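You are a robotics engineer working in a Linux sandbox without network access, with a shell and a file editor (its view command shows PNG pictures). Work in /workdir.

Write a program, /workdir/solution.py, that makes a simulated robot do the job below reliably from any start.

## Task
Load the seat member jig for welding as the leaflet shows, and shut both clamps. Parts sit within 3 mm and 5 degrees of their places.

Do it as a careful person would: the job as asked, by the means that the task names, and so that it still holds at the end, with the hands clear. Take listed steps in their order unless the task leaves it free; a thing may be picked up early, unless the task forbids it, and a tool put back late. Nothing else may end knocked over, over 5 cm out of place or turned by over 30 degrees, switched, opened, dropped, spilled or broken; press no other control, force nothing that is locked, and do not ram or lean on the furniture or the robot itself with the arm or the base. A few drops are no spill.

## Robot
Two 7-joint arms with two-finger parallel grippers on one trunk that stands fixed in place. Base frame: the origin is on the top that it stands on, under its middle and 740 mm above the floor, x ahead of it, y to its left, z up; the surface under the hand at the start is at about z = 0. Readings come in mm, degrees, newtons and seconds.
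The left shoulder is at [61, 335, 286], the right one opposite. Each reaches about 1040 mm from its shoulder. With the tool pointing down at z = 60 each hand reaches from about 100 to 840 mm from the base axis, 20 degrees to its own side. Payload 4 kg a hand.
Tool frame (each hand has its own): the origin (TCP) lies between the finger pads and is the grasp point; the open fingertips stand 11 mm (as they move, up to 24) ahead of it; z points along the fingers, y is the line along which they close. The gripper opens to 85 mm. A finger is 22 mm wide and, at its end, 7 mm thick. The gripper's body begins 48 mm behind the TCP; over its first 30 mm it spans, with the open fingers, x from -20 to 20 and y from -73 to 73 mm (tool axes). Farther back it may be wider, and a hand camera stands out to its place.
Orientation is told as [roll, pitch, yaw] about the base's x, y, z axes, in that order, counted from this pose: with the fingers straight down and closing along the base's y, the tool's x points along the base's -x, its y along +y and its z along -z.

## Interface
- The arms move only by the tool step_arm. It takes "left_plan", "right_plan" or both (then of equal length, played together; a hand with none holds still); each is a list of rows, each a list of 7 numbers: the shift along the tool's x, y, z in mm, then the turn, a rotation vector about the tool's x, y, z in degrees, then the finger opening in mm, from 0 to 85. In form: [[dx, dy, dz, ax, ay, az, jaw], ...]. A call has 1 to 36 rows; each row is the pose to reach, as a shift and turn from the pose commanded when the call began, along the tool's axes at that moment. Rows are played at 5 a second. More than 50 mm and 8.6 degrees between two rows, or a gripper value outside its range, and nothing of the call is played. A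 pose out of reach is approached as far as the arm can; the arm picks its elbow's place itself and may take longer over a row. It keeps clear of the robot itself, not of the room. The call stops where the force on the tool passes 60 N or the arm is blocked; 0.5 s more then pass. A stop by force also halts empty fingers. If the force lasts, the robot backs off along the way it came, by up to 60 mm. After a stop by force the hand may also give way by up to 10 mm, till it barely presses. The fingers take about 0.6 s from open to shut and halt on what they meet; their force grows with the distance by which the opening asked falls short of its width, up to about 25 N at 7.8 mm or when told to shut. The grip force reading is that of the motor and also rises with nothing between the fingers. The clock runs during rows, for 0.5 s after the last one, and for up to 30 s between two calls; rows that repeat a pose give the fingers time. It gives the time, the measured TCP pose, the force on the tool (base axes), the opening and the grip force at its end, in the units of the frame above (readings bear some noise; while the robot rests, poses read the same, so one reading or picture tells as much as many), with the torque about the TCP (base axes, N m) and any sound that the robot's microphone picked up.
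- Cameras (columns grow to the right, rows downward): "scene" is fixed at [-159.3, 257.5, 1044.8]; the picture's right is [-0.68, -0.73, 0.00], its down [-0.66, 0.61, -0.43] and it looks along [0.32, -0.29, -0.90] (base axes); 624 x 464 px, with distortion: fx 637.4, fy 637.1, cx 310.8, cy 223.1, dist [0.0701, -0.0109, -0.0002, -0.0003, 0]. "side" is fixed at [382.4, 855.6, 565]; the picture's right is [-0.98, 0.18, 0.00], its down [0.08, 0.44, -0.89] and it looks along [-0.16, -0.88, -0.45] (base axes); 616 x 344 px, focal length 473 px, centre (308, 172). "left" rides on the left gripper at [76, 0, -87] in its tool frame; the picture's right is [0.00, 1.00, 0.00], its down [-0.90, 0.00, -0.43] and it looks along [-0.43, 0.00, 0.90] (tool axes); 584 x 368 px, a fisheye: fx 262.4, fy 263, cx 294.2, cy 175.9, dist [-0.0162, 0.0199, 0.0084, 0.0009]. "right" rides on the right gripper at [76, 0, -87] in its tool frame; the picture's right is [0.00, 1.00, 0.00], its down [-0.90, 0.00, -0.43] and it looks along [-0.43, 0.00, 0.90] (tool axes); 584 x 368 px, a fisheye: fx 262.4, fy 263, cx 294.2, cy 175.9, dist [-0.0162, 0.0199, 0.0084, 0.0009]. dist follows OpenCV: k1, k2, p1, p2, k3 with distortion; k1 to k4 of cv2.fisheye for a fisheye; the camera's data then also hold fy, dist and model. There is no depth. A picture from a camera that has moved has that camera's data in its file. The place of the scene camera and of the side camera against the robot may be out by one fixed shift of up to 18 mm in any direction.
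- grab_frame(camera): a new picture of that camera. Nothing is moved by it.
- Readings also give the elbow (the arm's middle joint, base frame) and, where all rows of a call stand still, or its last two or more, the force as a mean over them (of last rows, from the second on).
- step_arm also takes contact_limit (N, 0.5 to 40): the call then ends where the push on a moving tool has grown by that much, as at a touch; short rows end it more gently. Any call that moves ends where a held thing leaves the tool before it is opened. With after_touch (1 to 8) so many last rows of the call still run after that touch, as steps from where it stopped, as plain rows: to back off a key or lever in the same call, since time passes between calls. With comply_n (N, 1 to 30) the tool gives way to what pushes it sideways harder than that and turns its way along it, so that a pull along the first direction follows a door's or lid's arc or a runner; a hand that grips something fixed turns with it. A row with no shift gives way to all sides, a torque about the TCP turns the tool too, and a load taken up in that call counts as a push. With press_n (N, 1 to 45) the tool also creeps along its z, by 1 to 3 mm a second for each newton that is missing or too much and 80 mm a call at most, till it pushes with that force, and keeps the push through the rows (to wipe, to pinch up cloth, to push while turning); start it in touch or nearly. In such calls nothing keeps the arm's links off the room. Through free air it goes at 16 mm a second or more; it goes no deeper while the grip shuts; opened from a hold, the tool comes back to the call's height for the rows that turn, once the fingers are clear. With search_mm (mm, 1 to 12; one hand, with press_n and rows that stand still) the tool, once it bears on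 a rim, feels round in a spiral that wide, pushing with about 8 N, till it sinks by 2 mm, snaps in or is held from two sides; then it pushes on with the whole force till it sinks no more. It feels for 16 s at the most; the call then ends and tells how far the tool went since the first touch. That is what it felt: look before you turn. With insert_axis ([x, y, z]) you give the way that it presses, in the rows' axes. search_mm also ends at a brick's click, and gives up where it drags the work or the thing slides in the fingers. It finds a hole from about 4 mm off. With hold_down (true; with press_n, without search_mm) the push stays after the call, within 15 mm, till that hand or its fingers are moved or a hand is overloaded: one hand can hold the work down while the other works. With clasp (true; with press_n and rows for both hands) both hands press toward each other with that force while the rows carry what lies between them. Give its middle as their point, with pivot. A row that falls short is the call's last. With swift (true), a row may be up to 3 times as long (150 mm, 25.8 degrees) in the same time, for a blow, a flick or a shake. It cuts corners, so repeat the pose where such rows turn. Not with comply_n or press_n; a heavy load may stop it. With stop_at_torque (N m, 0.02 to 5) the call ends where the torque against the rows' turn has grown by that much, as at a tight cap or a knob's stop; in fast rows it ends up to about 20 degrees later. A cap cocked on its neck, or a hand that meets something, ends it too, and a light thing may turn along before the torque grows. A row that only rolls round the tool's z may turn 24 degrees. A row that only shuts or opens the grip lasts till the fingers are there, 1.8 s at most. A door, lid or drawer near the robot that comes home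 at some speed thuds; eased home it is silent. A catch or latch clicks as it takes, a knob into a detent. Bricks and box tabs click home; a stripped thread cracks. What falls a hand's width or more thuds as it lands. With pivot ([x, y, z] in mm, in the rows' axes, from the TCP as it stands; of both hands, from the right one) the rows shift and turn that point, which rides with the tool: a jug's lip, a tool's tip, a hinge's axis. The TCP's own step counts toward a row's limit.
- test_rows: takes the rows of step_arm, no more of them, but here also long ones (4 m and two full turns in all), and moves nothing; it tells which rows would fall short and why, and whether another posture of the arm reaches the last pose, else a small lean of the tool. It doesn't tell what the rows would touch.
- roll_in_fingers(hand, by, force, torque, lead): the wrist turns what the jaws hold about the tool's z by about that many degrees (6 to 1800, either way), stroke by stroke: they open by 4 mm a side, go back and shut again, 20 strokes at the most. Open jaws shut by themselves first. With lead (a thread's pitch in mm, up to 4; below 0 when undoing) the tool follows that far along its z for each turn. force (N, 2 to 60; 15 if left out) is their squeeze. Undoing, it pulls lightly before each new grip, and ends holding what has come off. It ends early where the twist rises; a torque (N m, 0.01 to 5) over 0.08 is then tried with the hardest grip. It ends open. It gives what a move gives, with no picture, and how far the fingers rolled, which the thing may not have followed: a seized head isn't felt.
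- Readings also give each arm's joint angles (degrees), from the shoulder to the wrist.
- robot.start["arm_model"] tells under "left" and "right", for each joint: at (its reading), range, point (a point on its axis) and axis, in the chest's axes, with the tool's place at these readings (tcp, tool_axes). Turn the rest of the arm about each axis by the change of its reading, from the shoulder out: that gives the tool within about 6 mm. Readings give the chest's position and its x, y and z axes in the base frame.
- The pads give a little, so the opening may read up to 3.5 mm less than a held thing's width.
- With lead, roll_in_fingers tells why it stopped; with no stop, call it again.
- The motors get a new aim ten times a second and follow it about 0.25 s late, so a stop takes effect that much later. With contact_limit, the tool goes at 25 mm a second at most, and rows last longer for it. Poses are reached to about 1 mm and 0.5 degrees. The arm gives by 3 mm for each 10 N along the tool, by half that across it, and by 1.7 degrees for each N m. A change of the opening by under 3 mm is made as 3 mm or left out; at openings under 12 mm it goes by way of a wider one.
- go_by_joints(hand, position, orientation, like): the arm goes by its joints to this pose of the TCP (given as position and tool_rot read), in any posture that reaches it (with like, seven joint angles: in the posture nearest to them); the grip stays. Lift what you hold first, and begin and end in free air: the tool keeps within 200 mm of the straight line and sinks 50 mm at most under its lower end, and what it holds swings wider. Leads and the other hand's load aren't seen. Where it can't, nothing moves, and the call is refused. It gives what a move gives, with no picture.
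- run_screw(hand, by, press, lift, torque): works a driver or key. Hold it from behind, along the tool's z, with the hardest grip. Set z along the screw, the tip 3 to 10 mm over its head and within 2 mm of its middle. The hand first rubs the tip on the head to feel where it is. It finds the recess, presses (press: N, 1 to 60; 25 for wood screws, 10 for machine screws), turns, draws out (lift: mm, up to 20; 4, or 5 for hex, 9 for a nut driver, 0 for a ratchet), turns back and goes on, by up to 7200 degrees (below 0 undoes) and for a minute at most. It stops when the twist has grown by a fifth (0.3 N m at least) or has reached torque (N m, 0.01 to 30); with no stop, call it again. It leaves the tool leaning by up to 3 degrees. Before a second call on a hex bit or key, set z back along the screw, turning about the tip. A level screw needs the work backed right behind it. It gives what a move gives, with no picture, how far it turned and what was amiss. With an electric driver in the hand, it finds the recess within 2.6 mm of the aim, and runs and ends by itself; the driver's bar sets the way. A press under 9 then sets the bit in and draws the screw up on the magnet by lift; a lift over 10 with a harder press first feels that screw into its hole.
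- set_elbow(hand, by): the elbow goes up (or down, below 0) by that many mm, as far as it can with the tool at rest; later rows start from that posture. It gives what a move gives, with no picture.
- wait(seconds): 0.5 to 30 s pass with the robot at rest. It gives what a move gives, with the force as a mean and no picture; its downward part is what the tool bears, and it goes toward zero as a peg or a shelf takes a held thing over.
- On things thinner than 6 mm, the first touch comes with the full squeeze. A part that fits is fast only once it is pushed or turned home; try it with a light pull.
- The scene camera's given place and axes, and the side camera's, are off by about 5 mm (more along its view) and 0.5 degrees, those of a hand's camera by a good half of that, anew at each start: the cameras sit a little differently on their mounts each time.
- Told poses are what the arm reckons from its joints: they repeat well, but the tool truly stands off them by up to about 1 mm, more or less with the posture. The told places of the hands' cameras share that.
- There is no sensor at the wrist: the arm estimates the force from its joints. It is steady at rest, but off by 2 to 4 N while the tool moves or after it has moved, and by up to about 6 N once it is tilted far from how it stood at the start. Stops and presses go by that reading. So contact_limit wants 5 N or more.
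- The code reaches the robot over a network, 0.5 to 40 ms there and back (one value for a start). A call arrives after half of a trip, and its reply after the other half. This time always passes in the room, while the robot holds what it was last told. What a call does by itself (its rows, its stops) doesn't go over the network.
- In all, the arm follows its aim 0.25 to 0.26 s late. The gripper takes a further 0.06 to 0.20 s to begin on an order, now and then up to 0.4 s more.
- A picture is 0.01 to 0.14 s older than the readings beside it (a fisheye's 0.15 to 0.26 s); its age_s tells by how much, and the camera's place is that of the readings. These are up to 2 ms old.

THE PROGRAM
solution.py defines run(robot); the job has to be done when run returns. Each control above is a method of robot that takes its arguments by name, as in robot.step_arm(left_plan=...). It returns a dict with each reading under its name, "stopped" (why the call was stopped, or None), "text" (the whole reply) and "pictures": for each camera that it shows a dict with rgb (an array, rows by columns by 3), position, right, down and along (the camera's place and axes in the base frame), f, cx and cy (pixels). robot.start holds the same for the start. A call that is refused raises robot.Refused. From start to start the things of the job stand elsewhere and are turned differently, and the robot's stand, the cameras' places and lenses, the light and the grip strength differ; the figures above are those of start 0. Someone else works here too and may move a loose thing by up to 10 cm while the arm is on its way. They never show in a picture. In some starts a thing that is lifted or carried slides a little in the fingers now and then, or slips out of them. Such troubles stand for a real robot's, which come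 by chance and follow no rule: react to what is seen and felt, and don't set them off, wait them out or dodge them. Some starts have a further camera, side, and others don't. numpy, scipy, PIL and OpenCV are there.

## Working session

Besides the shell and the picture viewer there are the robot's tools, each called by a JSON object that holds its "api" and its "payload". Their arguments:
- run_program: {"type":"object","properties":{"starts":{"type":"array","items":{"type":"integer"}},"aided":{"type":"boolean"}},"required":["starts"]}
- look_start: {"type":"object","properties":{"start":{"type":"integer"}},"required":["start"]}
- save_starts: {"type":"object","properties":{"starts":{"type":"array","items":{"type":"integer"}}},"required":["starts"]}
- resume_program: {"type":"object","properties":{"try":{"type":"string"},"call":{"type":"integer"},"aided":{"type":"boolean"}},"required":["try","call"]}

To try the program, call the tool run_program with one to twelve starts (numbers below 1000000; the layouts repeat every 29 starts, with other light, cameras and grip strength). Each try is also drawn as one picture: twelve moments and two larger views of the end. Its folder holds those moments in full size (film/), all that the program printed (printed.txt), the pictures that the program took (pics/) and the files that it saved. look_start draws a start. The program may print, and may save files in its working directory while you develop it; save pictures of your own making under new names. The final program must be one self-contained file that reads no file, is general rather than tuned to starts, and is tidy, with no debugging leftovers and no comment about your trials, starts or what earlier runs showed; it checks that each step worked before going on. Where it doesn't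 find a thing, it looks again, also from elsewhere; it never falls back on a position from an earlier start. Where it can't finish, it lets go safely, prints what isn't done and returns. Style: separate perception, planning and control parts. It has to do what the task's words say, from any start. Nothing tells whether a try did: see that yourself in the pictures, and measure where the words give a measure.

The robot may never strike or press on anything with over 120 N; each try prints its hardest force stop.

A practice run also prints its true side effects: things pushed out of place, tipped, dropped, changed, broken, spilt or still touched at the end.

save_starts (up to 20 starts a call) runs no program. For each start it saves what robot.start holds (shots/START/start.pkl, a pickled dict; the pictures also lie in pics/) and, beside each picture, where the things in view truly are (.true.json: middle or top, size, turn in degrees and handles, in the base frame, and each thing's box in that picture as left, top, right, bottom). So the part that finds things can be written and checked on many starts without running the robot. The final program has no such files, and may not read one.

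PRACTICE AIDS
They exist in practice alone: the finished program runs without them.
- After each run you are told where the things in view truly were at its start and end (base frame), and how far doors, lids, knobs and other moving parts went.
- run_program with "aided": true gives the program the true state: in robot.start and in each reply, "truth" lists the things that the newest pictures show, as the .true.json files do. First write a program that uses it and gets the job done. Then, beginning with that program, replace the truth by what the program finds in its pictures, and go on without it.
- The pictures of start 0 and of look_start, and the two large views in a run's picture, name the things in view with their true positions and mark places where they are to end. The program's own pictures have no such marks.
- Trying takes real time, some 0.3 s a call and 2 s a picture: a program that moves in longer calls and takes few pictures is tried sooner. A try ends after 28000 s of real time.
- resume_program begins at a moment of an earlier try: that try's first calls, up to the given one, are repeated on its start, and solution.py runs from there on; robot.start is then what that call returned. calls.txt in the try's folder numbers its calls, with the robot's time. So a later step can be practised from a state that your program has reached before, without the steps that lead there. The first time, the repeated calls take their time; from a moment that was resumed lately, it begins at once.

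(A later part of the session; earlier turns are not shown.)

{"api": "run_program", "payload": {"starts": [138,139,140,141], "aided": true}}

```text
start 138: the program ran to its end; ended at 1817 s after 816 calls; force stops 0; side effects: none; picture: runs/034_start138/film.png
truly, at the start (base frame, mm): pressed channel middle [648.0, 317.0, 8.0], turned 117.0 degrees; dark angle bracket middle [526.0, 121.0, 21.0], turned -134.0 degrees; gold bridge bracket middle [672.0, 579.0, 13.0], turned 174.0 degrees; large weld nut middle [245.0, 59.0, 5.0], turned 72.0 degrees; large weld nut middle [480.0, 226.0, 5.0], turned -88.0 degrees; leaflet middle [300.0, 562.0, 133.0], turned 50.0 degrees; yellow hold-down clamp middle [583.0, 561.0, 75.0], turned to 95.0 degrees (shut 0.0, open 95.0); red hold-down clamp middle [287.0, 265.0, 74.0], turned to 95.0 degrees (shut 0.0, open 95.0); red scrap tray middle [145.0, 11.0, 14.0], turned 45.0 degrees; copper crown middle [194.0, -110.0, 11.0], turned 45.0 degrees
truly, at the end (base frame, mm): pressed channel middle [435.0, 413.0, 44.0], turned 45.0 degrees; dark angle bracket middle [526.0, 121.0, 21.0], turned -134.0 degrees; gold bridge bracket middle [672.0, 579.0, 13.0], turned 174.0 degrees; large weld nut middle [436.0, 415.0, 43.0], turned 50.0 degrees; large weld nut middle [410.0, 388.0, 43.0], turned 45.0 degrees; red hold-down clamp middle [287.0, 265.0, 74.0], turned to 95.0 degrees (shut 0.0, open 95.0); leaflet middle [300.0, 562.0, 133.0], turned 50.0 degrees; yellow hold-down clamp middle [583.0, 561.0, 75.0], turned to 95.0 degrees (shut 0.0, open 95.0)
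truly, parts that move: yellow hold-down clamp turns from 0 (shut) to 95 (open) degrees: 95 at the start, 95 to 95 on the way, 95 at the end; red hold-down clamp turns from 0 (shut) to 95 (open) degrees: 95 at the start, 95 to 95 on the way, 95 at the end
INJECTED drop of weld nut at [-66. -10. 119.]
drag ('weld ', 0, [-65.0, -10.0, 43.0], 0.78) 23 True 1s
drag ('weld ', 0, [-66.0, -8.0, 43.0], 0.72) 26 True 1s
drag ('weld ', 0, [-66.0, -7.0, 43.0], 0.73) 30 True 1s
the fingers didn't get hold of the weld nut
INJECTED drop of weld nut at [-21.  -6. 118.]
drag ('weld ', 0, [-17.0, -13.0, 43.0], 0.69) -5 True 7s
drag ('weld ', 0, [-55.0, -13.0, 43.0], 0.76) -6 True 2s
drag ('weld ', 0, [-53.0, -5.0, 43.0], 0.71) -17 True 2s
drag ('weld ', 0, [-56.0, -3.0, 43.0], 0.75) -20 True 1s
practice ends here
Not done: loading the angle bracket, loading the bridge bracket, shutting the red clamp, shutting the yellow clamp
cpu 826 longest 23

start 139: the program ran to its end; ended at 1698 s after 826 calls; force stops 0; side effects: none; picture: runs/034_start139/film.png
truly, at the start (base frame, mm): pressed channel middle [573.0, 288.0, 8.0], turned -103.0 degrees; dark angle bracket middle [283.0, 137.0, 21.0], turned -51.0 degrees; gold bridge bracket middle [742.0, 473.0, 13.0], turned -12.0 degrees; large weld nut middle [418.0, 210.0, 5.0], turned -98.0 degrees; large weld nut middle [365.0, 53.0, 5.0], turned -67.0 degrees; leaflet middle [373.0, 636.0, 133.0], turned 48.0 degrees; yellow hold-down clamp middle [583.0, 561.0, 75.0], turned to 95.0 degrees (shut 0.0, open 95.0); red hold-down clamp middle [287.0, 265.0, 74.0], turned to 95.0 degrees (shut 0.0, open 95.0); copper crown middle [194.0, -110.0, 11.0], turned 45.0 degrees; red scrap tray middle [145.0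, 11.0, 14.0], turned 45.0 degrees
truly, at the end (base frame, mm): pressed channel middle [435.0, 413.0, 44.0], turned 45.0 degrees; dark angle bracket middle [283.0, 137.0, 21.0], turned -51.0 degrees; gold bridge bracket middle [742.0, 473.0, 13.0], turned -12.0 degrees; large weld nut middle [409.0, 388.0, 43.0], turned -45.0 degrees; large weld nut middle [436.0, 415.0, 43.0], turned -53.0 degrees; red hold-down clamp middle [287.0, 265.0, 74.0], turned to 95.0 degrees (shut 0.0, open 95.0); yellow hold-down clamp middle [583.0, 561.0, 75.0], turned to 95.0 degrees (shut 0.0, open 95.0); leaflet middle [372.0, 645.0, 133.0], turned 47.0 degrees
truly, parts that move: yellow hold-down clamp turns from 0 (shut) to 95 (open) degrees: 95 at the start, 95 to 95 on the way, 95 at the end; red hold-down clamp turns from 0 (shut) to 95 (open) degrees: 95 at the start, 95 to 95 on the way, 95 at the end
lifting the weld nut was stopped
INJECTED drop of weld nut at [-15.  -7. 119.]
INJECTED drop of weld nut at [-20.  11. 118.]
the fingers didn't get hold of the weld nut
the fingers didn't get hold of the weld nut
drag ('weld ', 0, [-21.0, 16.0, 43.0], 0.67) 7 True 6s
drag ('weld ', 0, [-53.0, -0.0, 43.0], 0.74) -23 True 1s
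drag ('weld ', 0, [-53.0, -1.0, 43.0], 0.69) -26 True 1s
drag ('weld ', 0, [-55.0, -1.0, 43.0], 0.64) -31 True 1s
drag ('weld ', 0, [-57.0, -3.0, 43.0], 0.69) -37 True 1s
practice ends here
Not done: loading the angle bracket, loading the bridge bracket, shutting the red clamp, shutting the yellow clamp
cpu 694 longest 23

start 140: the program ran to its end; ended at 2562 s after 1400 calls; force stops 0; side effects: none; picture: runs/034_start140/film.png
truly, at the start (base frame, mm): pressed channel middle [158.0, -102.0, 8.0], turned -93.0 degrees; dark angle bracket middle [76.0, 99.0, 21.0], turned 158.0 degrees; gold bridge bracket middle [192.0, -393.0, 13.0], turned -114.0 degrees; large weld nut middle [336.0, 190.0, 5.0], turned -123.0 degrees; large weld nut middle [198.0, 263.0, 5.0], turned -104.0 degrees; leaflet middle [492.0, -81.0, 133.0], turned -95.0 degrees; red hold-down clamp middle [285.0, 110.0, 74.0], turned to 95.0 degrees (shut 0.0, open 95.0); yellow hold-down clamp middle [285.0, -309.0, 75.0], turned to 95.0 degrees (shut 0.0, open 95.0)
truly, at the end (base frame, mm): pressed channel middle [285.0, -100.0, 44.0], turned -90.0 degrees; dark angle bracket middle [76.0, 99.0, 21.0], turned 158.0 degrees; gold bridge bracket middle [192.0, -393.0, 13.0], turned -114.0 degrees; large weld nut middle [275.0, -77.0, 43.0], turned -113.0 degrees; large weld nut middle [285.0, -102.0, 43.0], turned 91.0 degrees; red scrap tray middle [205.0, 390.0, 14.0], turned -90.0 degrees; white pin middle [91.0, 616.0, 35.0], turned -90.0 degrees; blue pin middle [91.0, 664.0, 35.0], turned -90.0 degrees; red hold-down clamp middle [285.0, 110.0, 74.0], turned to 95.0 degrees (shut 0.0, open 95.0); burnt pin middle [91.0, 568.0, 35.0], turned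 -90.0 degrees; thin green pin middle [91.0, 712.0, 35.0], turned -90.0 degrees; copper crown middle [85.0, 440.0, 11.0], turned -90.0 degrees; leaflet middle [471.0, 551.0, 133.0], turned -90.0 degrees
truly, parts that move: red hold-down clamp turns from 0 (shut) to 95 (open) degrees: 95 at the start, 95 to 95 on the way, 95 at the end; yellow hold-down clamp turns from 0 (shut) to 95 (open) degrees: 95 at the start, 95 to 95 on the way, 95 at the end
INJECTED drop of weld nut at [-65.   3. 119.]
INJECTED drop of weld nut at [-20.  -8. 119.]
drag ('weld ', 70, [-176.0, 121.0, 14.0], 0.53) 24 False 0s
shove ('weld ', 70, [-176.0, 121.0, 14.0], 0.53) 24 False 3s
the weld nut is no longer where it was
the weld nut is no longer where it was
drag ('weld ', 90, [-434.0, 98.0, 13.0], 0.49) -3 False 0s
shove ('weld ', 90, [-434.0, 98.0, 13.0], 0.49) -3 False 3s
the fingers didn't get hold of the weld nut
drag ('weld ', 2, [-594.0, -52.0, 7.0], 0.61) 0 False 0s
shove ('weld ', 2, [-594.0, -52.0, 7.0], 0.61) 0 False 1s
drag ('weld ', 0, [-594.0, -52.0, 7.0], 0.62) 0 False 0s
shove ('weld ', 0, [-594.0, -52.0, 7.0], 0.62) 0 False 1s
drag ('weld ', 0, [-595.0, -52.0, 7.0], 0.59) 0 False 0s
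shove ('weld ', 0, [-595.0, -52.0, 7.0], 0.59) 0 False 1s
drag ('weld ', 0, [-595.0, -108.0, 6.0], 0.55) 5 False 0s
shove ('weld ', 0, [-595.0, -108.0, 6.0], 0.55) 5 False 1s
drag ('weld ', 0, [-596.0, -108.0, 6.0], 0.55) 2 False 0s
shove ('weld ', 0, [-596.0, -108.0, 6.0], 0.55) 2 False 1s
drag ('weld ', 0, [-595.0, -108.0, 6.0], 0.53) 3 False 0s
shove ('weld ', 0, [-595.0, -108.0, 6.0], 0.53) 3 False 1s
drag ('weld ', 0, [-596.0, -108.0, 5.0], 0.53) 0 False 0s
shove ('weld ', 0, [-596.0, -108.0, 5.0], 0.53) 0 False 1s
drag ('weld ', 0, [-595.0, -53.0, 7.0], 0.6) -1 False 0s
shove ('weld ', 0, [-595.0, -53.0, 7.0], 0.6) -1 False 1s
drag ('weld ', 0, [-594.0, -53.0, 7.0], 0.61) 0 False 0s
shove ('weld ', 0, [-594.0, -53.0, 7.0], 0.61) 0 False 1s
drag ('weld ', 0, [-595.0, -108.0, 7.0], 0.54) 3 False 0s
shove ('weld ', 0, [-595.0, -108.0, 7.0], 0.54) 3 False 1s
loading the second weld nut didn't work out
Not done: loading the second weld nut, loading the angle bracket, loading the bridge bracket, shutting the red clamp, shutting the
cpu 831 longest 21

start 141: the program ran to its end; ended at 2339 s after 1270 calls; force stops 0; side effects: none; picture: runs/034_start141/film.png
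truly, at the start (base frame, mm): pressed channel middle [554.0, 205.0, 8.0], turned 87.0 degrees; dark angle bracket middle [309.0, 173.0, 21.0], turned 175.0 degrees; gold bridge bracket middle [662.0, 599.0, 13.0], turned 118.0 degrees; large weld nut middle [433.0, 88.0, 5.0], turned -9.0 degrees; large weld nut middle [191.0, 244.0, 5.0], turned -117.0 degrees; leaflet middle [332.0, 607.0, 133.0], turned 41.0 degrees; yellow hold-down clamp middle [583.0, 561.0, 75.0], turned to 95.0 degrees (shut 0.0, open 95.0); red hold-down clamp middle [287.0, 265.0, 74.0], turned to 95.0 degrees (shut 0.0, open 95.0); copper crown middle [194.0, -110.0, 11.0], turned 45.0 degrees; red scrap tray middle [145.0, 11.0, 14.0], turned 45.0 degrees
truly, at the end (base frame, mm): pressed channel middle [435.0, 413.0, 44.0], turned 45.0 degrees; dark angle bracket middle [309.0, 173.0, 21.0], turned 175.0 degrees; gold bridge bracket middle [662.0, 599.0, 13.0], turned 118.0 degrees; large weld nut middle [436.0, 415.0, 43.0], turned 136.0 degrees; large weld nut middle [410.0, 388.0, 43.0], turned -45.0 degrees; red hold-down clamp middle [287.0, 265.0, 74.0], turned to 95.0 degrees (shut 0.0, open 95.0); yellow hold-down clamp middle [583.0, 561.0, 75.0], turned to 95.0 degrees (shut 0.0, open 95.0); leaflet middle [229.0, 649.0, 155.0], turned 75.0 degrees
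truly, parts that move: yellow hold-down clamp turns from 0 (shut) to 95 (open) degrees: 95 at the start, 95 to 95 on the way, 95 at the end; red hold-down clamp turns from 0 (shut) to 95 (open) degrees: 95 at the start, 95 to 95 on the way, 95 at the end
the left hand was stopped on its way: stopped in row 4 (left hand): the held thing left the tool
INJECTED drop of weld nut at [-59.  10. 118.]
drag ('weld ', 90, [-46.0, 9.0, 48.0], 0.61) -31 False 0s
shove ('weld ', 90, [-46.0, 9.0, 48.0], 0.61) -31 True 1s
lifting the weld nut was stopped
lifting the weld nut was stopped
the weld nut doesn't go down to its place
drag ('weld ', 90, [-290.0, 13.0, 9.0], 0.72) -30 False 0s
shove ('weld ', 90, [-290.0, 13.0, 9.0], 0.72) -28 True 3s
drag ('weld ', 90, [-282.0, 51.0, 10.0], 0.71) -29 False 0s
shove ('weld ', 90, [-282.0, 51.0, 10.0], 0.71) -29 True 2s
drag ('weld ', 90, [-247.0, 70.0, 10.0], 0.74) -29 False 0s
shove ('weld ', 90, [-247.0, 70.0, 10.0], 0.74) -29 True 2s
the fingers didn't get hold of the weld nut
INJECTED drop of weld nut at [-15. -12. 119.]
drag ('weld ', 0, [-18.0, -2.0, 42.0], 0.64) 6 True 11s
drag ('weld ', 0, [-17.0, -13.0, 42.0], 0.67) 2 True 6s
drag ('weld ', 0, [-54.0, -9.0, 42.0], 0.69) -11 True 2s
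the fingers didn't get hold of the weld nut
drag ('weld ', 90, [-139.0, 164.0, 9.0], 0.53) -6 False 0s
shove ('weld ', 90, [-139.0, 164.0, 9.0], 0.53) -6 False 2s
the fingers didn't get hold of the weld nut
practice ends here
Not done: loading the angle bracket, loading the bridge bracket, shutting the red clamp, shutting the yellow clamp
cpu 748 longest 22
```

```bash
cd /workdir; grep -v "^  t=" runs/034_start140/debug.txt | cut -c1-260 | sed -n 1,95p
```

```text
  #14 loose: [('chann', 0, [2.0, -127.0, 8.0], 0.76), ('bridg', 0, [293.0, -93.0, 12.0], 0.79), ('angle', 0, [-199.0, -209.0, 21.0], 0.81), ('weld ', 0, [-291.0, 50.0, 5.0], 0.78), ('weld ', 0, [-364.0, -88.0, 5.0], 0.72)]
  approach channel entry 45 goal tilt 0 1 left axis 1 skew 0 gap 80.0 [ 0.  0. 87.] [ 0.  0. 90.] 1s
  #15 confirm channel [-0.7 -0.1  0.  -0.   0.  -0.1] 0.79
  #16 gripped channel [-0.  -0.5  0.2  0.  -0.   0. ] true-est [ 1.3 -0.4 -0.1] tilt 0 support 0.7
  #17 held channel change [ 0.1  0.2 -0.   0.   0.  -0.1] support 0.74 true-est [ 1.1  0.1 -0.3] tilt 0
  #18 held channel change [ 0.1  0.1 -0.4  0.  -0.2 -0.1] support 0.76 true-est [ 1.1  0.3 -0.5] tilt 0
  #19 seated channel 0.8 [-0.  -0.2  0.1  0.   0.1  0.1] true-est [1.  0.1 0.1] tilt 0
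  untangled left [-102.6  -24.5 -129.2   69.2  -18.9   94.4   19.1] -> [51.  18.6  1.8 70.5 -0.6 90.8  0.6]
  approach weld nut entry 19 goal tilt 0 4 right axis 1 skew 0 gap 41.0 [  -0.    0. -121.] [-0.  0. -0.] 2s
  #20 confirm weld nut [-0.1 -1.2 -0.   0.   0.  -1.7] 0.81
  #21 gripped weld nut [ 0.  0. -0.  0. -0.  0.] true-est [0.9 0.1 0.5] tilt 0 support 0.81
INJECTED drop of weld nut at [-65.   3. 119.]
  #22 seated weld nut 0.26 [ 0.1  0.3  0.  -0.   0.  -9.6] true-est [ 2.  30.1 -0.2] tilt 0
  #23 seated weld nut 0.26 [  0.1  -0.1   0.    0.    0.  -10.9] true-est [ 2.  30.1 -0.2] tilt 0
  #24 seated weld nut 0.34 [ 0. -0. -0. -0.  0. 10.] true-est [ 2.  30.1 -0.2] tilt 0
  #[25, 26] finds [] true {((-363.0, -86.0, 5.0), 0), ((-66.0, 2.0, 43.0), 0)}
  #[25, 26, 27, 28, 29] finds [('weld ', 0, [-66.0, 1.0, 44.0], 0.78), ('weld ', 90, [-66.0, 6.0, 38.0], 0.59), ('weld ', 75, [-62.0, 2.0, 51.0], 0.5)] true {((-363.0, -86.0, 5.0), 0), ((-66.0, 2.0, 43.0), 0)}
  #[30, 31, 32] confirm_find ('weld ', 0, [-66.0, 1.0, 44.0], 0.8)
  approach weld nut entry 19 goal tilt 0 4 NONE 2s
  untangled left [ 88.3 -31.7 106.7  71.5  30.5  97.4 -24.4] -> [-45.7  18.9   6.6  70.3  -2.1  91.2   2.1]
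  approach weld nut entry 0 goal tilt 0 12 left axis 1 skew -36 gap 38.53924268668099 [  0.  -0. 145.] [  0.   0. 120.] 6s
  #33 confirm weld nut [-0.7  0.1 -0.   0.  -0.   0.7] 0.75
  #34 gripped weld nut [-0.1  0.2  0.   0.  -0.1 36. ] true-est [ 1.2 -0.2 -0.9] tilt 0 support 0.59
  #35 held weld nut change [ 0.1 -0.2  1.1  0.  -0.2  0.1] support 0.65 true-est [ 1.1 -1.7 -0. ] tilt 0
  #[36, 37] finds [('weld ', 0, [20.0, -139.0, 4.0], 0.74)] true {((-363.0, -86.0, 5.0), 0), ((21.0, -138.0, 5.0), 0)}
  #[38, 39, 40] confirm_find ('weld ', 0, [21.0, -139.0, 5.0], 0.81)
  approach weld nut entry 19 goal tilt 0 4 left axis 0 skew 0 gap 41.0 [ -0. -36. 165.] [ -0. -36.  -0.] 2s
  #41 confirm weld nut [-0.7  0.8  0.   0.   0.   1.6] 0.86
  #42 gripped weld nut [ 0.   0.4  0.1 -0.   0.   0. ] true-est [2.6 0.4 0.3] tilt 0 support 0.89
  #43 held weld nut change [-0.  -0.1 -0.1 -0.  -0.1 -0.1] support 0.78 true-est [-0.9 -0.8  0.6] tilt 0
  #44 held weld nut change [ 0.1 -0.   0.1 -0.  -0.1  0. ] support 0.83 true-est [-1.5 -0.5  0.2] tilt 0
  #45 seated weld nut 0.87 [-0.  -0.2 -0.1  0.  -0.  -3.4] true-est [ 0.   0.1 -0.2] tilt 0
  approach weld nut entry 19 goal tilt 0 4 left axis 1 skew 0 gap 41.0 [ 0. -0. 28.] [-0.  0. -0.] 0s
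  #46 confirm weld nut [ 0.4  0.2 -0.   0.  -0.   0.9] 0.83
  #47 gripped weld nut [0.2 0.  0.  0.  0.  0. ] true-est [0.4 0.2 0.2] tilt 0 support 0.6
INJECTED drop of weld nut at [-20.  -8. 119.]
  #48 seated weld nut 0.43 [-0.   0.3  0.  -0.  -0.  -0.1] true-est [ -9.  -12.9  -0.2] tilt 0
  #49 seated weld nut 0.44 [ 0.2 -0.1 -0.   0.   0.  40.7] true-est [ -9.  -12.9  -0.2] tilt 0
  #50 seated weld nut 0.44 [ -0.1  -0.1   0.    0.   -0.  -43.8] true-est [ -9.  -12.9  -0.2] tilt 0
  #[51, 52] finds [('weld ', 90, [-188.0, 131.0, 10.0], 0.52)] true {((2.0, 1.0, 43.0), 0), ((-23.0, -9.0, 43.0), 0)}
  #[53, 54, 55] confirm_find ('weld ', 70, [-176.0, 121.0, 14.0], 0.53)
  approach weld nut entry 19 goal tilt 0 4 NONE 1s
  approach weld nut entry 0 goal tilt 0 36 NONE 0s
  approach weld nut entry 0 goal tilt 90 3 NONE 1s
  approach weld nut entry 0 goal tilt 90 4 NONE 1s
  approach weld nut entry 0 goal tilt 90 2 NONE 2s
  approach weld nut entry 0 goal tilt 90 3 NONE 1s
  approach weld nut entry 0 goal tilt 90 4 NONE 1s
drag ('weld ', 70, [-176.0, 121.0, 14.0], 0.53) 24 False 0s
shove ('weld ', 70, [-176.0, 121.0, 14.0], 0.53) 24 False 3s
  #[59, 60] finds [('weld ', 90, [-231.0, 137.0, 10.0], 0.52)] true {((2.0, 1.0, 43.0), 0), ((-23.0, -9.0, 43.0), 0)}
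  #[61, 62, 63] confirm_find REJECTED
  #[59, 60, 64, 65, 66] finds [('weld ', 90, [-232.0, 139.0, 12.0], 0.47)] true {((2.0, 1.0, 43.0), 0), ((-23.0, -9.0, 43.0), 0)}
  #[67, 68, 69] confirm_find ('weld ', 90, [-232.0, 141.0, 11.0], 0.49)
  approach weld nut entry 19 goal tilt 0 4 NONE 1s
  approach weld nut entry 0 goal tilt 0 36 NONE 0s
  approach weld nut entry 0 goal tilt 90 3 right axis 2 skew -36 gap 34.571220220006786 [ -0.  48. 141.] [  0. -42. 180.] 1s
  #70 confirm weld nut [-0.  -0.7  0.1 -7.2  0.  -0. ] 0.41
the weld nut is no longer where it was
  #[71, 72] finds [('weld ', 90, [-231.0, 143.0, 10.0], 0.54), ('weld ', 90, [-222.0, 245.0, 10.0], 0.54)] true {((2.0, 1.0, 43.0), 0), ((-23.0, -9.0, 43.0), 0)}
  #[73, 74, 75] confirm_find REJECTED
  #[76, 77, 78] confirm_find REJECTED
  #[71, 72, 79, 80, 81] finds [('weld ', 80, [-213.0, 130.0, 14.0], 0.51), ('weld ', 90, [-232.0, 137.0, 11.0], 0.48)] true {((2.0, 1.0, 43.0), 0), ((-23.0, -9.0, 43.0), 0)}
  #[82, 83, 84] confirm_find REJECTED
  #[85, 86, 87] confirm_find ('weld ', 90, [-232.0, 143.0, 11.0], 0.53)
  approach weld nut entry 19 goal tilt 0 4 NONE 1s
  approach weld nut entry 0 goal tilt 0 36 NONE 0s
  untangled right [ 88.2 -31.9 106.6  71.6  30.7  97.4 -24.8] -> [-46.   18.6   6.5  70.6  -2.2  90.9   2.1]
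  approach weld nut entry 0 goal tilt 90 3 right axis 2 skew -36 gap 34.571220220006786 [ -0. -18. -39.] [ -0. -18.   0.] 7s
  #88 confirm weld nut [-0.8 -0.   0.4  0.  -7.3 -0. ] 0.31
the weld nut is no longer where it was
  #[89, 90] finds [] true {((2.0, 1.0, 43.0), 0), ((-23.0, -9.0, 43.0), 0)}
  #[89, 90, 91, 92, 93] finds [('weld ', 90, [-232.0, 141.0, 10.0], 0.5)] true {((2.0, 1.0, 43.0), 0), ((-23.0, -9.0, 43.0), 0)}
  #[94, 95, 96] confirm_find REJECTED
  #[97, 98, 99, 100, 101] finds [('weld ', 90, [-436.0, 92.0, 10.0], 0.52), ('weld ', 90, [-203.0, 130.0, 10.0], 0.54)] true {((2.0, 1.0, 43.0), 0), ((-23.0, -9.0, 43.0), 0)}
  #[102, 103, 104] confirm_find ('weld ', 90, [-434.0, 98.0, 13.0], 0.49)
  approach weld nut entry 19 goal tilt 0 4 NONE 0s
  approach weld nut entry 0 goal tilt 0 36 NONE 0s
  approach weld nut entry 0 goal tilt 90 4 NONE 2s
  approach weld nut entry 0 goal tilt 90 3 NONE 2s
  approach weld nut entry 0 goal tilt 90 4 NONE 2s
  approach weld nut entry 0 goal tilt 90 4 NONE 4s
  approach weld nut entry 0 goal tilt 90 2 NONE 4s
drag ('weld ', 90, [-434.0, 98.0, 13.0], 0.49) -3 False 0s
shove ('weld ', 90, [-434.0, 98.0, 13.0], 0.49) -3 False 3s
  #[108, 109] finds [] true {((2.0, 1.0, 43.0), 0), ((-23.0, -9.0, 43.0), 0)}
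  #[108, 109, 110, 111, 112] finds [('weld ', 90, [-433.0, 93.0, 11.0], 0.55)] true {((2.0, 1.0, 43.0), 0), ((-23.0, -9.0, 43.0), 0)}
  unreachable ch/look_round/look_at/go right [271. 333. 195.   0. -30. 360.] 4 row 4: the arm would meet the other arm; short by 31.0 mm and 12.0 degrees; no clear posture reaches [ 69.  48.  -2.  80.  31.  28. 130.]
  unreachable ch/look_round/look_at/go right [271. 333. 195.   0. -30. 360.] 6 row 6: the arm would meet the other arm; short by 26.0 mm and 13.0 degrees; no clear posture reaches [ 69.  48.  -2.  80.  31.  28. 130.]
  unreachable ch/look_round/look_at/go right [271. 333. 195.   0. -30. 360.] 5 row 3: the arm would meet the other arm; short by 3.0 mm and 1.0 degrees; no clear posture reaches t [ 69.  48.  -2.  80.  31.  28. 130.]
  #[113, 114, 115] confirm_find ('weld ', 89, [-433.0, 93.0, 13.0], 0.53)
  approach weld nut entry 19 goal tilt 0 4 NONE 1s
  approach weld nut entry 0 goal tilt 0 36 NONE 0s
  approach weld nut entry 0 goal tilt 90 4 right axis 2 skew 45 gap 34.72792206135786 [  2. -25.  45.] [  0. -36. 180.] 6s
  #116 confirm weld nut [-2.   0.4  0.2  1.1  5.8  0.1] 0.39
```

```bash
cd /workdir; cat dev/b2b_fallen.py; cat dev/b3_room.py
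```

```text
def strange_edges(view, known, blur):
    """Maps of the edges that no known thing accounts for, one for each of 16 ways they may run.

    A crowd of edges, as in print, counts for little.
    """
    smooth = cv2.GaussianBlur(view.tones, (0, 0), 0.7)
    sharp = smooth - cv2.GaussianBlur(view.tones, (0, 0), 2.5)
    slopes = np.sum((cv2.Sobel(sharp, cv2.CV_32F, 1, 0) + 1j * cv2.Sobel(sharp, cv2.CV_32F, 0, 1)) ** 2, 2)
    chosen = cv2.Canny(np.uint8(np.clip(smooth, 0, 255)), 12, 20, L2gradient=True)
    for shape, frame in known:
        points = transform(frame, shape.points)
        pieces = points[:, None] + [[-2.0], [2.0]] * (shape.tangents @ frame[:3, :3].T)[:, None]
        pixels = view.project(pieces[is_unhidden(view.eye, points, known)])
        cv2.polylines(chosen, list(np.int32(np.round(pixels))), False, 0)
    strength = (chosen > 0) * cv2.erode(view.usable, np.ones((5, 5))) * np.clip((np.sqrt(abs(slopes)) - 8) / 16, 0, 1)
    field = ndimage.gaussian_filter(strength * slopes / (abs(slopes) + 1e-9), blur) * 2.5 * blur
    field /= np.maximum(abs(field), 1)
    maps = [np.float32(np.maximum(-(field * np.exp(-2j * np.pi * k / 16)).real, 0)) for k in range(16)]
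    return [layer - cv2.GaussianBlur(layer, (0, 0), 4 * blur) for layer in maps]


def even_directions(count):
    """So many directions, spread evenly over the sphere from top to bottom."""
    z, turn = np.linspace(1, -1, count), np.pi * (3 - np.sqrt(5)) * np.arange(count)
    return np.c_[np.sqrt(1 - z * z) * np.cos(turn), np.sqrt(1 - z * z) * np.sin(turn), z]


def edge_volumes(views, cells, step, directions, known):
    """For each direction and cell, how well the views bear out a strange edge that runs there that way."""
    total, count = np.zeros((len(directions), *cells.shape[:3]), np.float32), np.zeros(cells.shape[:3], np.float32)
    for view in views:
        pixels, blur = view.project(cells), 0.75 * step / view.pixel_size(cells.mean((0, 1, 2)))
        found = np.stack([sample(layer, pixels) for layer in strange_edges(view, known, blur)])
        rates = np.complex64([(view.project(cells + axis) - pixels) @ (1, 1j) for axis in np.eye(3)])
        for volume, along in zip(total, np.float32(directions)):
            way = np.round(np.angle(np.tensordot(along, rates, 1)) * len(found) / np.pi).astype(int) % len(found)
            volume += np.take_along_axis(found, way[None], 0)[0]
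        count += sample(view.usable, pixels)
    total /= np.maximum(count, len(views) / 2)
    return total


def gaps_to(known, points):
    """How far each point is from the table and from the known things; below 0 inside them."""
    return np.min([points[:, 2]] + [shape.distance(transform(inverse(frame), points)) for shape, frame in known], 0)


def all_turns(kind):
    """Turns of a part that cover all the ways in which it can look different, about 12 degrees apart."""
    for up, yaw in itertools.product(even_directions(260), range(0, 360, 12)):
        if heading(up) % 360 < kind.period and (kind is not NUT or up[2] > -0.1):
            yield pose(rpy=(0, -np.degrees(np.arccos(up[2])), yaw)) @ pose(rpy=(0, 0, -heading(up)))


FALLEN_HEIGHT = 75.0
ANY_WAY = np.full(6, 20.0)
LEVEL = np.array([20.0, 20.0, 20.0, 1e-3, 1e-3, 20.0])


def fallen_guesses(views, kind, centre, spread, known):
    """Rough poses of a part that may lie in any way, the best first, by trying all turns at all places."""
    shape, step = kind.shape, min(kind.shape.radius / 7, 6.0)
    border, size = int(shape.radius / step) + 2, (int(FALLEN_HEIGHT / step) + 1, *[2 * int(spread / step) + 1] * 2)
    corner = np.r_[centre[:2] - spread, 0.0]
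    cells = corner + step * (np.moveaxis(np.indices(np.add(size, 2 * border))[::-1], 0, -1) - border)
    directions = even_directions(140)[:70]
    volumes = edge_volumes(views, cells, step, directions, known)
    volumes[:, gaps_to(known, cells.reshape(-1, 3)).reshape(cells.shape[:3]) < -0.8 * step] = -1
    toward_eyes, guesses = unit(np.mean([view.eye for view in views], 0) - centre), []
    for turn in all_turns(kind):
        chosen = shape.outline(shape.middle + 0.7 * CLOSE_BY * toward_eyes @ turn[:3, :3])
        chosen = chosen[np.linspace(0, len(chosen) - 1, 48).astype(int)]
        offsets = np.round(transform(turn, shape.points[chosen] - shape.middle) / step).astype(int) + border
        scores = np.zeros(size, np.float32)
        for (x, y, z), k in zip(offsets, abs(transform(turn, shape.tangents[chosen]) @ directions.T).argmax(1)):
            scores += volumes[k, z:z + size[0], y:y + size[1], x:x + size[2]]
        for _ in range(2):
            best = np.array(np.unravel_index(scores.argmax(), size))
            guesses.append((scores.max(), pose(corner + step * best[::-1]) @ turn @ pose(-shape.middle)))
            scores[tuple(slice(max(0, k - 4), k + 5) for k in best)] = -np.inf
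    return [frame for _, frame in sorted(guesses, key=lambda guess: -guess[0])]


def levelled(kind, frame):
    """The pose turned into the nearest of the part's ways of resting; None if none is near."""
    ups = np.array([twin[2, :3] for lie in kind.lies for twin in kind.twins(pose(rpy=lie))]) @ frame[:3, :3].T
    up, middle = ups[ups[:, 2].argmax()], pose(transform(frame, kind.shape.middle))
    if up[2] < np.cos(np.radians(15)):
        return None
    turn = unit(np.cross(up, UP)) * np.degrees(np.arccos(min(up[2], 1.0)))
    return middle @ twist(np.r_[0, 0, 0, turn]) @ inverse(middle) @ frame


def fallen_score(views, kind, frame, known):
    """How well the views bear out a part at this pose; 0 where it couldn't rest there."""
    if abs(gaps_to(known, transform(frame, kind.shape.points)).min()) > 2.5 or not has_its_colour(views, kind, frame):
        return 0.0
    shown = np.mean([share_shown(view, kind, frame, known) for view in views])
    return min(1, shown + 0.25) * edge_support(views, kind.shape, frame, known)


def fit_fallen(views, kind, rough, known):
    """A part that may lie in any way, fitted from a rough pose; level, unless it clearly leans."""
    frame = fit_shape(views, kind.shape, rough, (6, 4, 3, 2, 2), ANY_WAY, hiders=known)
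    fits = [Sighting(kind, frame, fallen_score(views, kind, frame, known) - 0.07)]
    level = levelled(kind, frame)
    if level is not None:
        level = fit_shape(views, kind.shape, level, (4, 3, 2), LEVEL, hiders=known)
        fits.append(Sighting(kind, level, fallen_score(views, kind, level, known)))
    return max(fits, key=lambda fit: fit.score)


def find_fallen(views, kind, centre, spread, known):
    """Up to three places near this one where a part seems to have fallen, also on the jig; the likeliest first."""
    is_near = lambda first, second: np.linalg.norm(first - second) < 0.5 * kind.shape.radius
    tried, fits, sightings = [], [], []
    for rough in fallen_guesses(views, kind, centre, spread, known):
        place = transform(rough, kind.shape.middle)
        if len(tried) < 80 and sum(is_near(place, other) for other in tried) < 12:
            tried.append(place)
            fits.append(fit_fallen(views, kind, rough, known))
    for fit in sorted(fits, key=lambda fit: -fit.score):
        if fit.score > 0.45 and not any(is_near(fit.middle, other.middle) for other in sightings):
            sightings.append(fit)
    return sightings[:3]


class Room:
    """How high things may stand over each cell of the table, carved out of the pictures.

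    Where a camera sees bare table, the whole ray is free. What no ray has freed counts
    as taken, up to the height above which nothing on the table reaches.
    """
    STEP, CEILING = 5.0, 280.0
    CORNER, SIZE = np.array([-250.0, -850.0]), (260, 350)

    def __init__(self):
        self.cells = level_grid(self.CORNER, self.SIZE, self.STEP)
        self.heights = np.full(self.cells.shape[:2], self.CEILING)
        self._field = None

    def carve(self, view):
        free = cv2.erode(((view.bare > 0.85) * view.usable).astype(np.float32), np.ones((2, 2)))
        for z in np.arange(0, min(self.CEILING, view.eye[2] - 40), 10.0):
            taken = self.heights > z
            seen = sample(free, view.project(self.cells[taken] + z * UP)) > 0.9
            self.heights[taken] = np.where(seen, z, self.heights[taken])
        self._field = None

    def hand_over(self, shape, frame, margin):
        """Free the cells under a thing that is known by its shape from now on."""
        outline = (transform(frame, shape.corners)[:, :2] - self.CORNER) / self.STEP
        covered = np.zeros(self.heights.shape, np.uint8)
        cv2.fillConvexPoly(covered, cv2.convexHull(np.round(outline).astype(np.int32)), 1)
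        self.heights[ndimage.distance_transform_edt(covered == 0) * self.STEP <= margin] = 0
        self._field = None

    def distance(self, points):
        """From each point to the nearest thing that is known only by its height."""
        if self._field is None:
            heights = ndimage.grey_opening(self.heights, size=3)
            levels = np.arange(0, self.CEILING + 60, self.STEP)
            free = levels[:, None, None] >= heights
            self._field = (ndimage.distance_transform_edt(free) * self.STEP - self.STEP / 2).astype(np.float32)
        index = np.c_[points[:, 2], points[:, 1] - self.CORNER[1], points[:, 0] - self.CORNER[0]] / self.STEP
        return ndimage.map_coordinates(self._field, index.T, order=1, mode="nearest")
```

```bash
cd /workdir; sed -n 1,110p dev/b1_views.py; cat dev/b2_parts.py
```

```text
# =============================================================================
# Perception: pictures, fitting shapes to their edges, finding things
# =============================================================================

class View:
    """One picture, with its camera's geometry. mounts holds each camera's correction."""

    def __init__(self, camera, picture, mounts, tool=None, opening=JAW_OPEN):
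        self.camera, self.mounts, self.tool = camera, mounts, tool
        self.gripper = None if tool is None else gripper_shape(round(opening))
        self.rgb = np.asarray(picture["rgb"], np.float32)
        self.lens = {key: picture.get(key) for key in ("f", "fy", "cx", "cy", "dist", "model")}
        self.told = np.eye(4)
        axes = np.column_stack([picture["right"], picture["down"], picture["along"]])
        self.told[:3, :3] = Rotation.from_matrix(axes).as_matrix()
        self.told[:3, 3] = picture["position"]
        self.tones = np.sqrt(self.rgb * 255 + 800)
        self.usable = self._usable_pixels()
        self.bare = self._bare_table()

    @property
    def frame(self):
        return self.told @ twist(self.mounts.get(self.camera, np.zeros(6)))

    @property
    def eye(self):
        return self.frame[:3, 3]

    def project(self, points):
        """Pixel coordinates of points in the base frame; far outside for what is out of sight."""
        x, y, z = np.moveaxis(transform(inverse(self.frame), points), -1, 0)
        lens, k = self.lens, self.lens["dist"]
        if lens["model"] == "fisheye":
            radius = np.hypot(x, y) + 1e-9
            angle = np.minimum(np.arctan2(radius, z), 1.5)
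            scale = angle * np.polyval([k[3], k[2], k[1], k[0], 1], angle ** 2) / radius
            a, b = x * scale, y * scale
        else:
            depth = np.maximum(z, np.hypot(x, y) / 1.5 + 1e-9)
            a, b = x / depth, y / depth
            if k is not None:
                r2 = a * a + b * b
                scale = np.polyval([k[4], k[1], k[0], 1], r2)
                a, b = (a * scale + 2 * k[2] * a * b + k[3] * (r2 + 2 * a * a),
                        b * scale + k[2] * (r2 + 2 * b * b) + 2 * k[3] * a * b)
        return np.stack([lens["f"] * a + lens["cx"], (lens["fy"] or lens["f"]) * b + lens["cy"]], -1)

    def pixel_size(self, point):
        """How many mm one pixel spans at this point."""
        return np.linalg.norm(point - self.eye) / self.lens["f"]

    def sees(self, points):
        return sample(self.usable, self.project(points)) > 0.5

    def _usable_pixels(self):
        """1 inside the lens's circle and beside the hand's own fingers."""
        usable = np.zeros(self.rgb.shape[:2], np.uint8)
        usable[2:-2, 2:-2] = 1
        if self.lens["model"] == "fisheye":
            rows, columns = np.indices(usable.shape)
            usable[np.hypot(columns - self.lens["cx"], rows - self.lens["cy"]) > 1.06 * self.lens["f"]] = 0
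        if self.gripper is not None:
            margin = 2 if self.camera in self.mounts else 20
            for solid in self.gripper.solids:
                if solid.high[2] > -50:
                    pixels = self.project(transform(self.tool, solid.edge_points(10)))
                    hull = cv2.convexHull(np.round(pixels).astype(np.int32))
                    cv2.fillConvexPoly(usable, hull, 0)
                    cv2.polylines(usable, [hull], True, 0, 2 * margin)
        return usable.astype(np.float32)

    def _bare_table(self):
        """From 0 on things to 1 on the bare green table top; metal that mirrors it is darker."""
        logs = np.log(cv2.GaussianBlur(self.rgb, (0, 0), 0.6) + 20)
        red, green, blue = np.moveaxis(logs, -1, 0)
        greenness = np.minimum(green - red, green - blue + 0.15)
        like_table = (greenness > 0.15) & (green - blue < 0.33) & (green - blue > 0.05) & (self.usable > 0)
        if like_table.sum() < 500:
            return np.zeros_like(self.usable)
        by_colour = (greenness - np.median(greenness[like_table]) + 0.16) / 0.14
        by_brightness = (green - np.median(green[like_table]) + 0.5) / 0.2
        return np.clip(np.minimum(by_colour, by_brightness) + 0.5, 0, 1).astype(np.float32)


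def sample(image, pixels, smooth=cv2.INTER_LINEAR):
    """The image's values at these pixel coordinates; 0 outside of it."""
    flat = np.reshape(pixels, (-1, 2)).astype(np.float32)
    padded = np.pad(flat, ((0, 512 - len(flat) % 512), (0, 0))).reshape(-1, 512, 2)
    values = cv2.remap(image, padded, None, smooth)
    return values.reshape(-1, *image.shape[2:])[:len(flat)].reshape(*np.shape(pixels)[:-1], *image.shape[2:])


def level_grid(corner, size, step, z=0.0):
    """Points of a level grid; its first index runs along y and its second along x."""
    x, y = np.meshgrid(corner[0] + step * np.arange(size[0]), corner[1] + step * np.arange(size[1]))
    return np.stack([x, y, np.full_like(x, z, float)], -1)


@dataclass
class Edges:
    """A shape's outline in one view, and the picture's edges that were found beside it."""
    view: View
    points: np.ndarray
    normals: np.ndarray
    found: np.ndarray
    weights: np.ndarray
    is_rim: np.ndarray



class Plan:
    """A level patch of cells, on which views and shapes are laid out as seen from an eye."""

    def __init__(self, centre, half, step, z):
        self.step, self.z, self.size = step, z, 2 * int(half / step) + 1
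        self.corner = np.asarray(centre[:2]) - step * (self.size // 2)
        self.cells = level_grid(self.corner, (self.size, self.size), step, z)

    def locate(self, points, eye):
        """Column and row of the cells that the eye sees in line with these points."""
        sight = points - eye
        on_plan = eye[:2] + sight[..., :2] * (self.z - eye[2]) / np.minimum(sight[..., 2:], -10)
        return (on_plan - self.corner) / self.step

    def shadow(self, shape, frame, eye):
        """1 on the cells that the eye sees in line with the shape."""
        mask = np.zeros((self.size, self.size), np.uint8)
        spots = np.int32(8 * self.locate(transform(frame, shape.corners), eye))
        for corners in np.split(spots, shape.starts):
            cv2.fillConvexPoly(mask, cv2.convexHull(corners), 1, shift=3)
        return mask

    def evidence(self, view, known):
        """1 where the view shows a thing, -1 where it shows bare table; and where it can tell."""
        pixels = view.project(self.cells)
        told = sample(view.usable, pixels)
        for shape, frame in known:
            told *= 1 - cv2.dilate(self.shadow(shape, frame, view.eye), np.ones((3, 3)))
        return (1 - 2 * sample(view.bare, pixels)) * told, told


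def match_silhouettes(plan, layers, kind, lie, count):
    """The best few rough poses of a part with its middle on the plan. layers pairs each eye with its evidence."""
    centre = plan.cells[plan.size // 2, plan.size // 2]
    posed = lambda point, yaw: kind.resting(lie, *point[:2], yaw, plan.z - kind.height(lie))
    radius = kind.shape.radius
    stamp = Plan(centre, 1.15 * radius + 4 * plan.step, plan.step, plan.z)
    yaws = np.linspace(0, kind.period if lie == UPRIGHT else 360, int(kind.period * radius / plan.step / 90) + 4,
                       endpoint=False)
    scores = np.zeros((len(yaws), plan.size, plan.size), np.float32)
    for score, frame in zip(scores, (posed(centre, yaw) for yaw in yaws)):
        for eye, evidence in layers:
            body = stamp.shadow(kind.shape, frame, eye)
            inner, outer = body - cv2.erode(body, np.ones((5, 5))), cv2.dilate(body, np.ones((5, 5))) - body
            kernel = 0.2 * body / body.sum() + 0.3 * inner / inner.sum() - 0.5 * outer / max(outer.sum(), 1)
            score += cv2.filter2D(evidence, -1, kernel.astype(np.float32), borderType=cv2.BORDER_CONSTANT)
    width = max(3, int(radius / plan.step / 2))
    peaks = np.argwhere((scores == ndimage.maximum_filter(scores, (len(yaws) // 8 + 2, width, width), mode="wrap"))
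                        & (scores > 0.25 * len(layers)))
    peaks = peaks[np.argsort(-scores[tuple(peaks.T)])[:count]]
    return [(scores[k, row, column] / len(layers), posed(plan.cells[row, column], yaws[k])) for k, row, column in peaks]


def best_views(views, point, known, count):
    """The views that show a place most sharply and from above."""
    def merit(view):
        clear = is_unhidden(view.eye, point[None], known)[0]
        around = point + np.array([direction(angle) for angle in range(0, 360, 45)]) * 25
        return clear * view.sees(around).mean() ** 2 * unit(view.eye - point)[2] ** 2 / view.pixel_size(point)
    merits = np.array([merit(view) for view in views])
    return [views[k] for k in np.argsort(-merits)[:count] if merits[k] > 0.3 * merits.max()]


def has_its_colour(views, kind, frame):
    """Whether the thing at this pose is golden or grey, as its kind should be."""
    points = transform(frame, 0.7 * (kind.shape.points - kind.shape.middle) + kind.shape.middle)
    colours = np.vstack([sample(view.rgb, view.project(points))[view.sees(points)] for view in views])
    if not len(colours):
        return False
    red, green, blue = np.log(colours + 20).T
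    golden = np.mean((red - blue > 0.35) & (green - blue > 0.25))
    coloured = np.mean(abs(red - blue) > 0.45)
    return golden > 0.3 if kind.golden else coloured < 0.4


SURE = 0.5


@dataclass(eq=False)
class Sighting:
    """A part that was seen, and how well it fitted the pictures."""
    kind: Kind
    frame: np.ndarray
    score: float

    @property
    def middle(self):
        return transform(self.frame, self.kind.shape.middle)


def inspect_place(views, kind, lie, centre, spread, known):
    """The best fit of a part that lies within spread of a place; None if there is none."""
    height = kind.height(lie)
    views = best_views(views, np.r_[centre[:2], height], known, 4)
    if not views:
        return None
    plan = Plan(centre, spread + 1.2 * kind.shape.radius, 0.7 + kind.shape.radius / 45, height)
    layers = [(view.eye, plan.evidence(view, known)[0]) for view in views]
    sightings = []
    for match, rough in match_silhouettes(plan, layers, kind, lie, 1 + 3 * kind.period // 360):
        frame = fit_shape(views, kind.shape, rough, (5, 3, 2, 2), hiders=known)
        if has_its_colour(views, kind, frame):
            support = edge_support(views, kind.shape, frame, known)
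            sightings.append(Sighting(kind, frame, 0.35 * match + 0.65 * support))
    return max(sightings, key=lambda sighting: sighting.score, default=None)


def find_parts(views, kind, lies, centre, spread, known, wanted=1):
    """Up to so many parts of a kind that the views show on the table within spread of a place."""
    plan = Plan(centre, spread + kind.shape.radius, 2 + kind.shape.radius / 40, 5.0)
    total, weight = np.zeros((2, plan.size, plan.size), np.float32)
    for view in views:
        evidence, told = plan.evidence(view, known)
        sight = view.eye - plan.cells
        trust = np.float32((sight[..., 2] / np.linalg.norm(sight, axis=2)) ** 4 * view.lens["f"] / sight[..., 2])
        total += trust * evidence
        weight += trust * told
    overhead = [(np.r_[centre[:2], 1e5], total / (weight + 0.02))]
    places, sightings = [], []
    roughs = [found for lie in lies for found in match_silhouettes(plan, overhead, kind, lie, 60)]
    for _, rough in sorted(roughs, key=lambda found: -found[0]):
        place = transform(rough, kind.shape.middle)
        taken = places + [sighting.middle for sighting in sightings]
        if np.linalg.norm((place - centre)[:2]) > spread or any(np.linalg.norm(place - other) < 20 for other in taken):
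            continue
        places.append(place)
        fits = filter(None, (inspect_place(views, kind, lie, place, 20, known) for lie in lies))
        best = max(fits, key=lambda sighting: sighting.score, default=None)
        if best and best.score > SURE and all(np.linalg.norm(best.middle - other.middle) > 15 for other in sightings):
            sightings.append(best)
        if len(sightings) == wanted or len(places) == wanted + 5:
            break
    return sightings


def share_shown(view, kind, frame, known):
    """The share of a part's outline in this view that other things don't hide."""
    seen, in_picture = (len(find_edges(view, kind.shape, frame, 2, hiders).points) for hiders in (known, ()))
    return seen / max(in_picture, 1)


def share_covered(kind, frame, known):
    """The share of a part's edges that lie under other things."""
    points = transform(frame, kind.shape.points[::3]) + UP
    return 1 - is_unhidden(frame[:3, 3] + 1e4 * UP, points, known).mean()


# How far a part may shift and turn from where it is expected.
AS_SEEN = np.array([1.0, 1.0, 0.3, 1e-3, 1e-3, 3.0])
GRIPPED = np.array([1.0, 0.4, 0.3, 1e-3, 1e-3, 0.7])
IN_FINGERS = np.array([0.5, 0.4, 4.0, 0.7, 2.0, 0.7])
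ON_PINS = np.array([0.5, 0.5, 0.3, 0.5, 0.5, 5.0])
ON_PIVOT = np.array([0.3, 0.3, 0.3, 1e-3, 10.0, 1e-3])


def confirm_part(view, part, known):
    """The part's pose from close by; None if the view shows that it is no longer where it was seen."""
    if share_shown(view, part.kind, part.frame, known) < 0.6:
        return part.frame
    frame = fit_shape([view], part.kind.shape, part.frame, (8, 5, 3, 2), AS_SEEN, hiders=known)
    distance, angle = separation(part.frame, frame)
    in_place = distance < 6 and angle < 10 and edge_support([view], part.kind.shape, frame, known) > 0.35
    return frame if in_place else None


def fit_in_fingers(view, kind, frame, guesses, doubt, known):
    """The best fit of a part between the fingers from guesses of how it has moved; and its support.

    A fit loses for each way in which it has moved, and where it has sunk through a known thing.
    """
    closing = view.tool[:3, 1]
    axes = pose(transform(view.tool, (0, 0, 17)), (np.degrees(np.arcsin(closing[2])), 0, heading(closing) - 90))
    fits, covered = [], share_covered(kind, frame, known)
    for guess in guesses:
        moved = axes @ twist(guess) @ inverse(axes) @ frame
        fitted = fit_shape([view], kind.shape, moved, (6, 4, 3, 2), doubt, axes, known)
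        sunk = max(0.0, share_covered(kind, fitted, known) - covered - 0.05)
        fits.append((edge_support([view], kind.shape, fitted, known) - 0.07 * np.count_nonzero(guess) - sunk, fitted))
    return max(fits, key=lambda fit: fit[0])[::-1]


def fit_gripped(view, kind, frame, known, is_square):
    """The pose of a part that the fingers have just shut on; None if it isn't near where it is expected."""
    if share_shown(view, kind, frame, known) < 0.6:
        return frame
    turns = (0,) if is_square else (-45, -36, -27, -18, -9, 9, 18, 27, 36, 45)
    guesses = [(push, 0, 0, 0, 0, turn) for push in range(-25, 26, 5) for turn in turns]
    frame, support = fit_in_fingers(view, kind, frame, guesses, GRIPPED, known)
    return frame if support > 0.35 else None


def fit_held(view, kind, held, known):
    """A held part's pose in the tool's frame, where it may have slid down or tipped; a heavy one may tip far."""
    def best_of(pushes, tips):
        guesses = [(push, 0, -drop, 0, tip, 0) for push, drop, tip in itertools.product(pushes, (0, 4, 8, -4), tips)]
        return fit_in_fingers(view, kind, view.tool @ held, guesses, IN_FINGERS, known)

    frame, support = best_of((0,), range(-16, 17, 8))
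    if support < 0.62 and kind is not NUT:
        frame, support = best_of((0, -3, 3, -6, 6), range(-42, 43, 7))
    return inverse(view.tool) @ frame if support > 0.38 else held


def is_on_pins(frame, goal):
    """Whether a part is so far down on its pins that it settles at its goal when it is let go."""
    step = twist_of(inverse(goal) @ frame)
    return np.linalg.norm(step[:2]) < 3 and abs(step[2]) < 7 and np.linalg.norm(step[3:]) < 4.5


def fit_seated(views, kind, goal, known):
    """How well the views bear out a part on the pins of this goal, and its pose; a nut may have turned there."""
    turns = range(-40, 41, 10) if kind is NUT else (0,)
    fits = [fit_shape(views, kind.shape, goal @ pose(rpy=(0, 0, turn)), (4, 3, 2, 2), ON_PINS, hiders=known)
            for turn in turns]
    return max(((edge_support(views, kind.shape, frame, known), frame) for frame in fits), key=lambda fit: fit[0])


def lever_angle(views, mount, known):
    """How far a clamp's lever stands open."""
    fits = []
    for angle in range(0, 100, 8):
        frame = fit_shape(views, LEVER, mount @ pose(rpy=(0, angle, 0)), (6, 4, 2), ON_PIVOT, mount, known)
        fits.append((edge_support(views, LEVER, frame, known), twist_of(inverse(mount) @ frame)[4]))
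    return max(fits)[1]


def is_gone(views, part):
    """Whether the views show bare table where a part lay."""
    points = transform(part.frame, 0.8 * (part.kind.shape.points - part.kind.shape.middle) + part.kind.shape.middle)
    bare = np.concatenate([sample(view.bare, view.project(points))[view.sees(points)] for view in views])
    return len(bare) > len(points) / 2 and bare.mean() > 0.7
```

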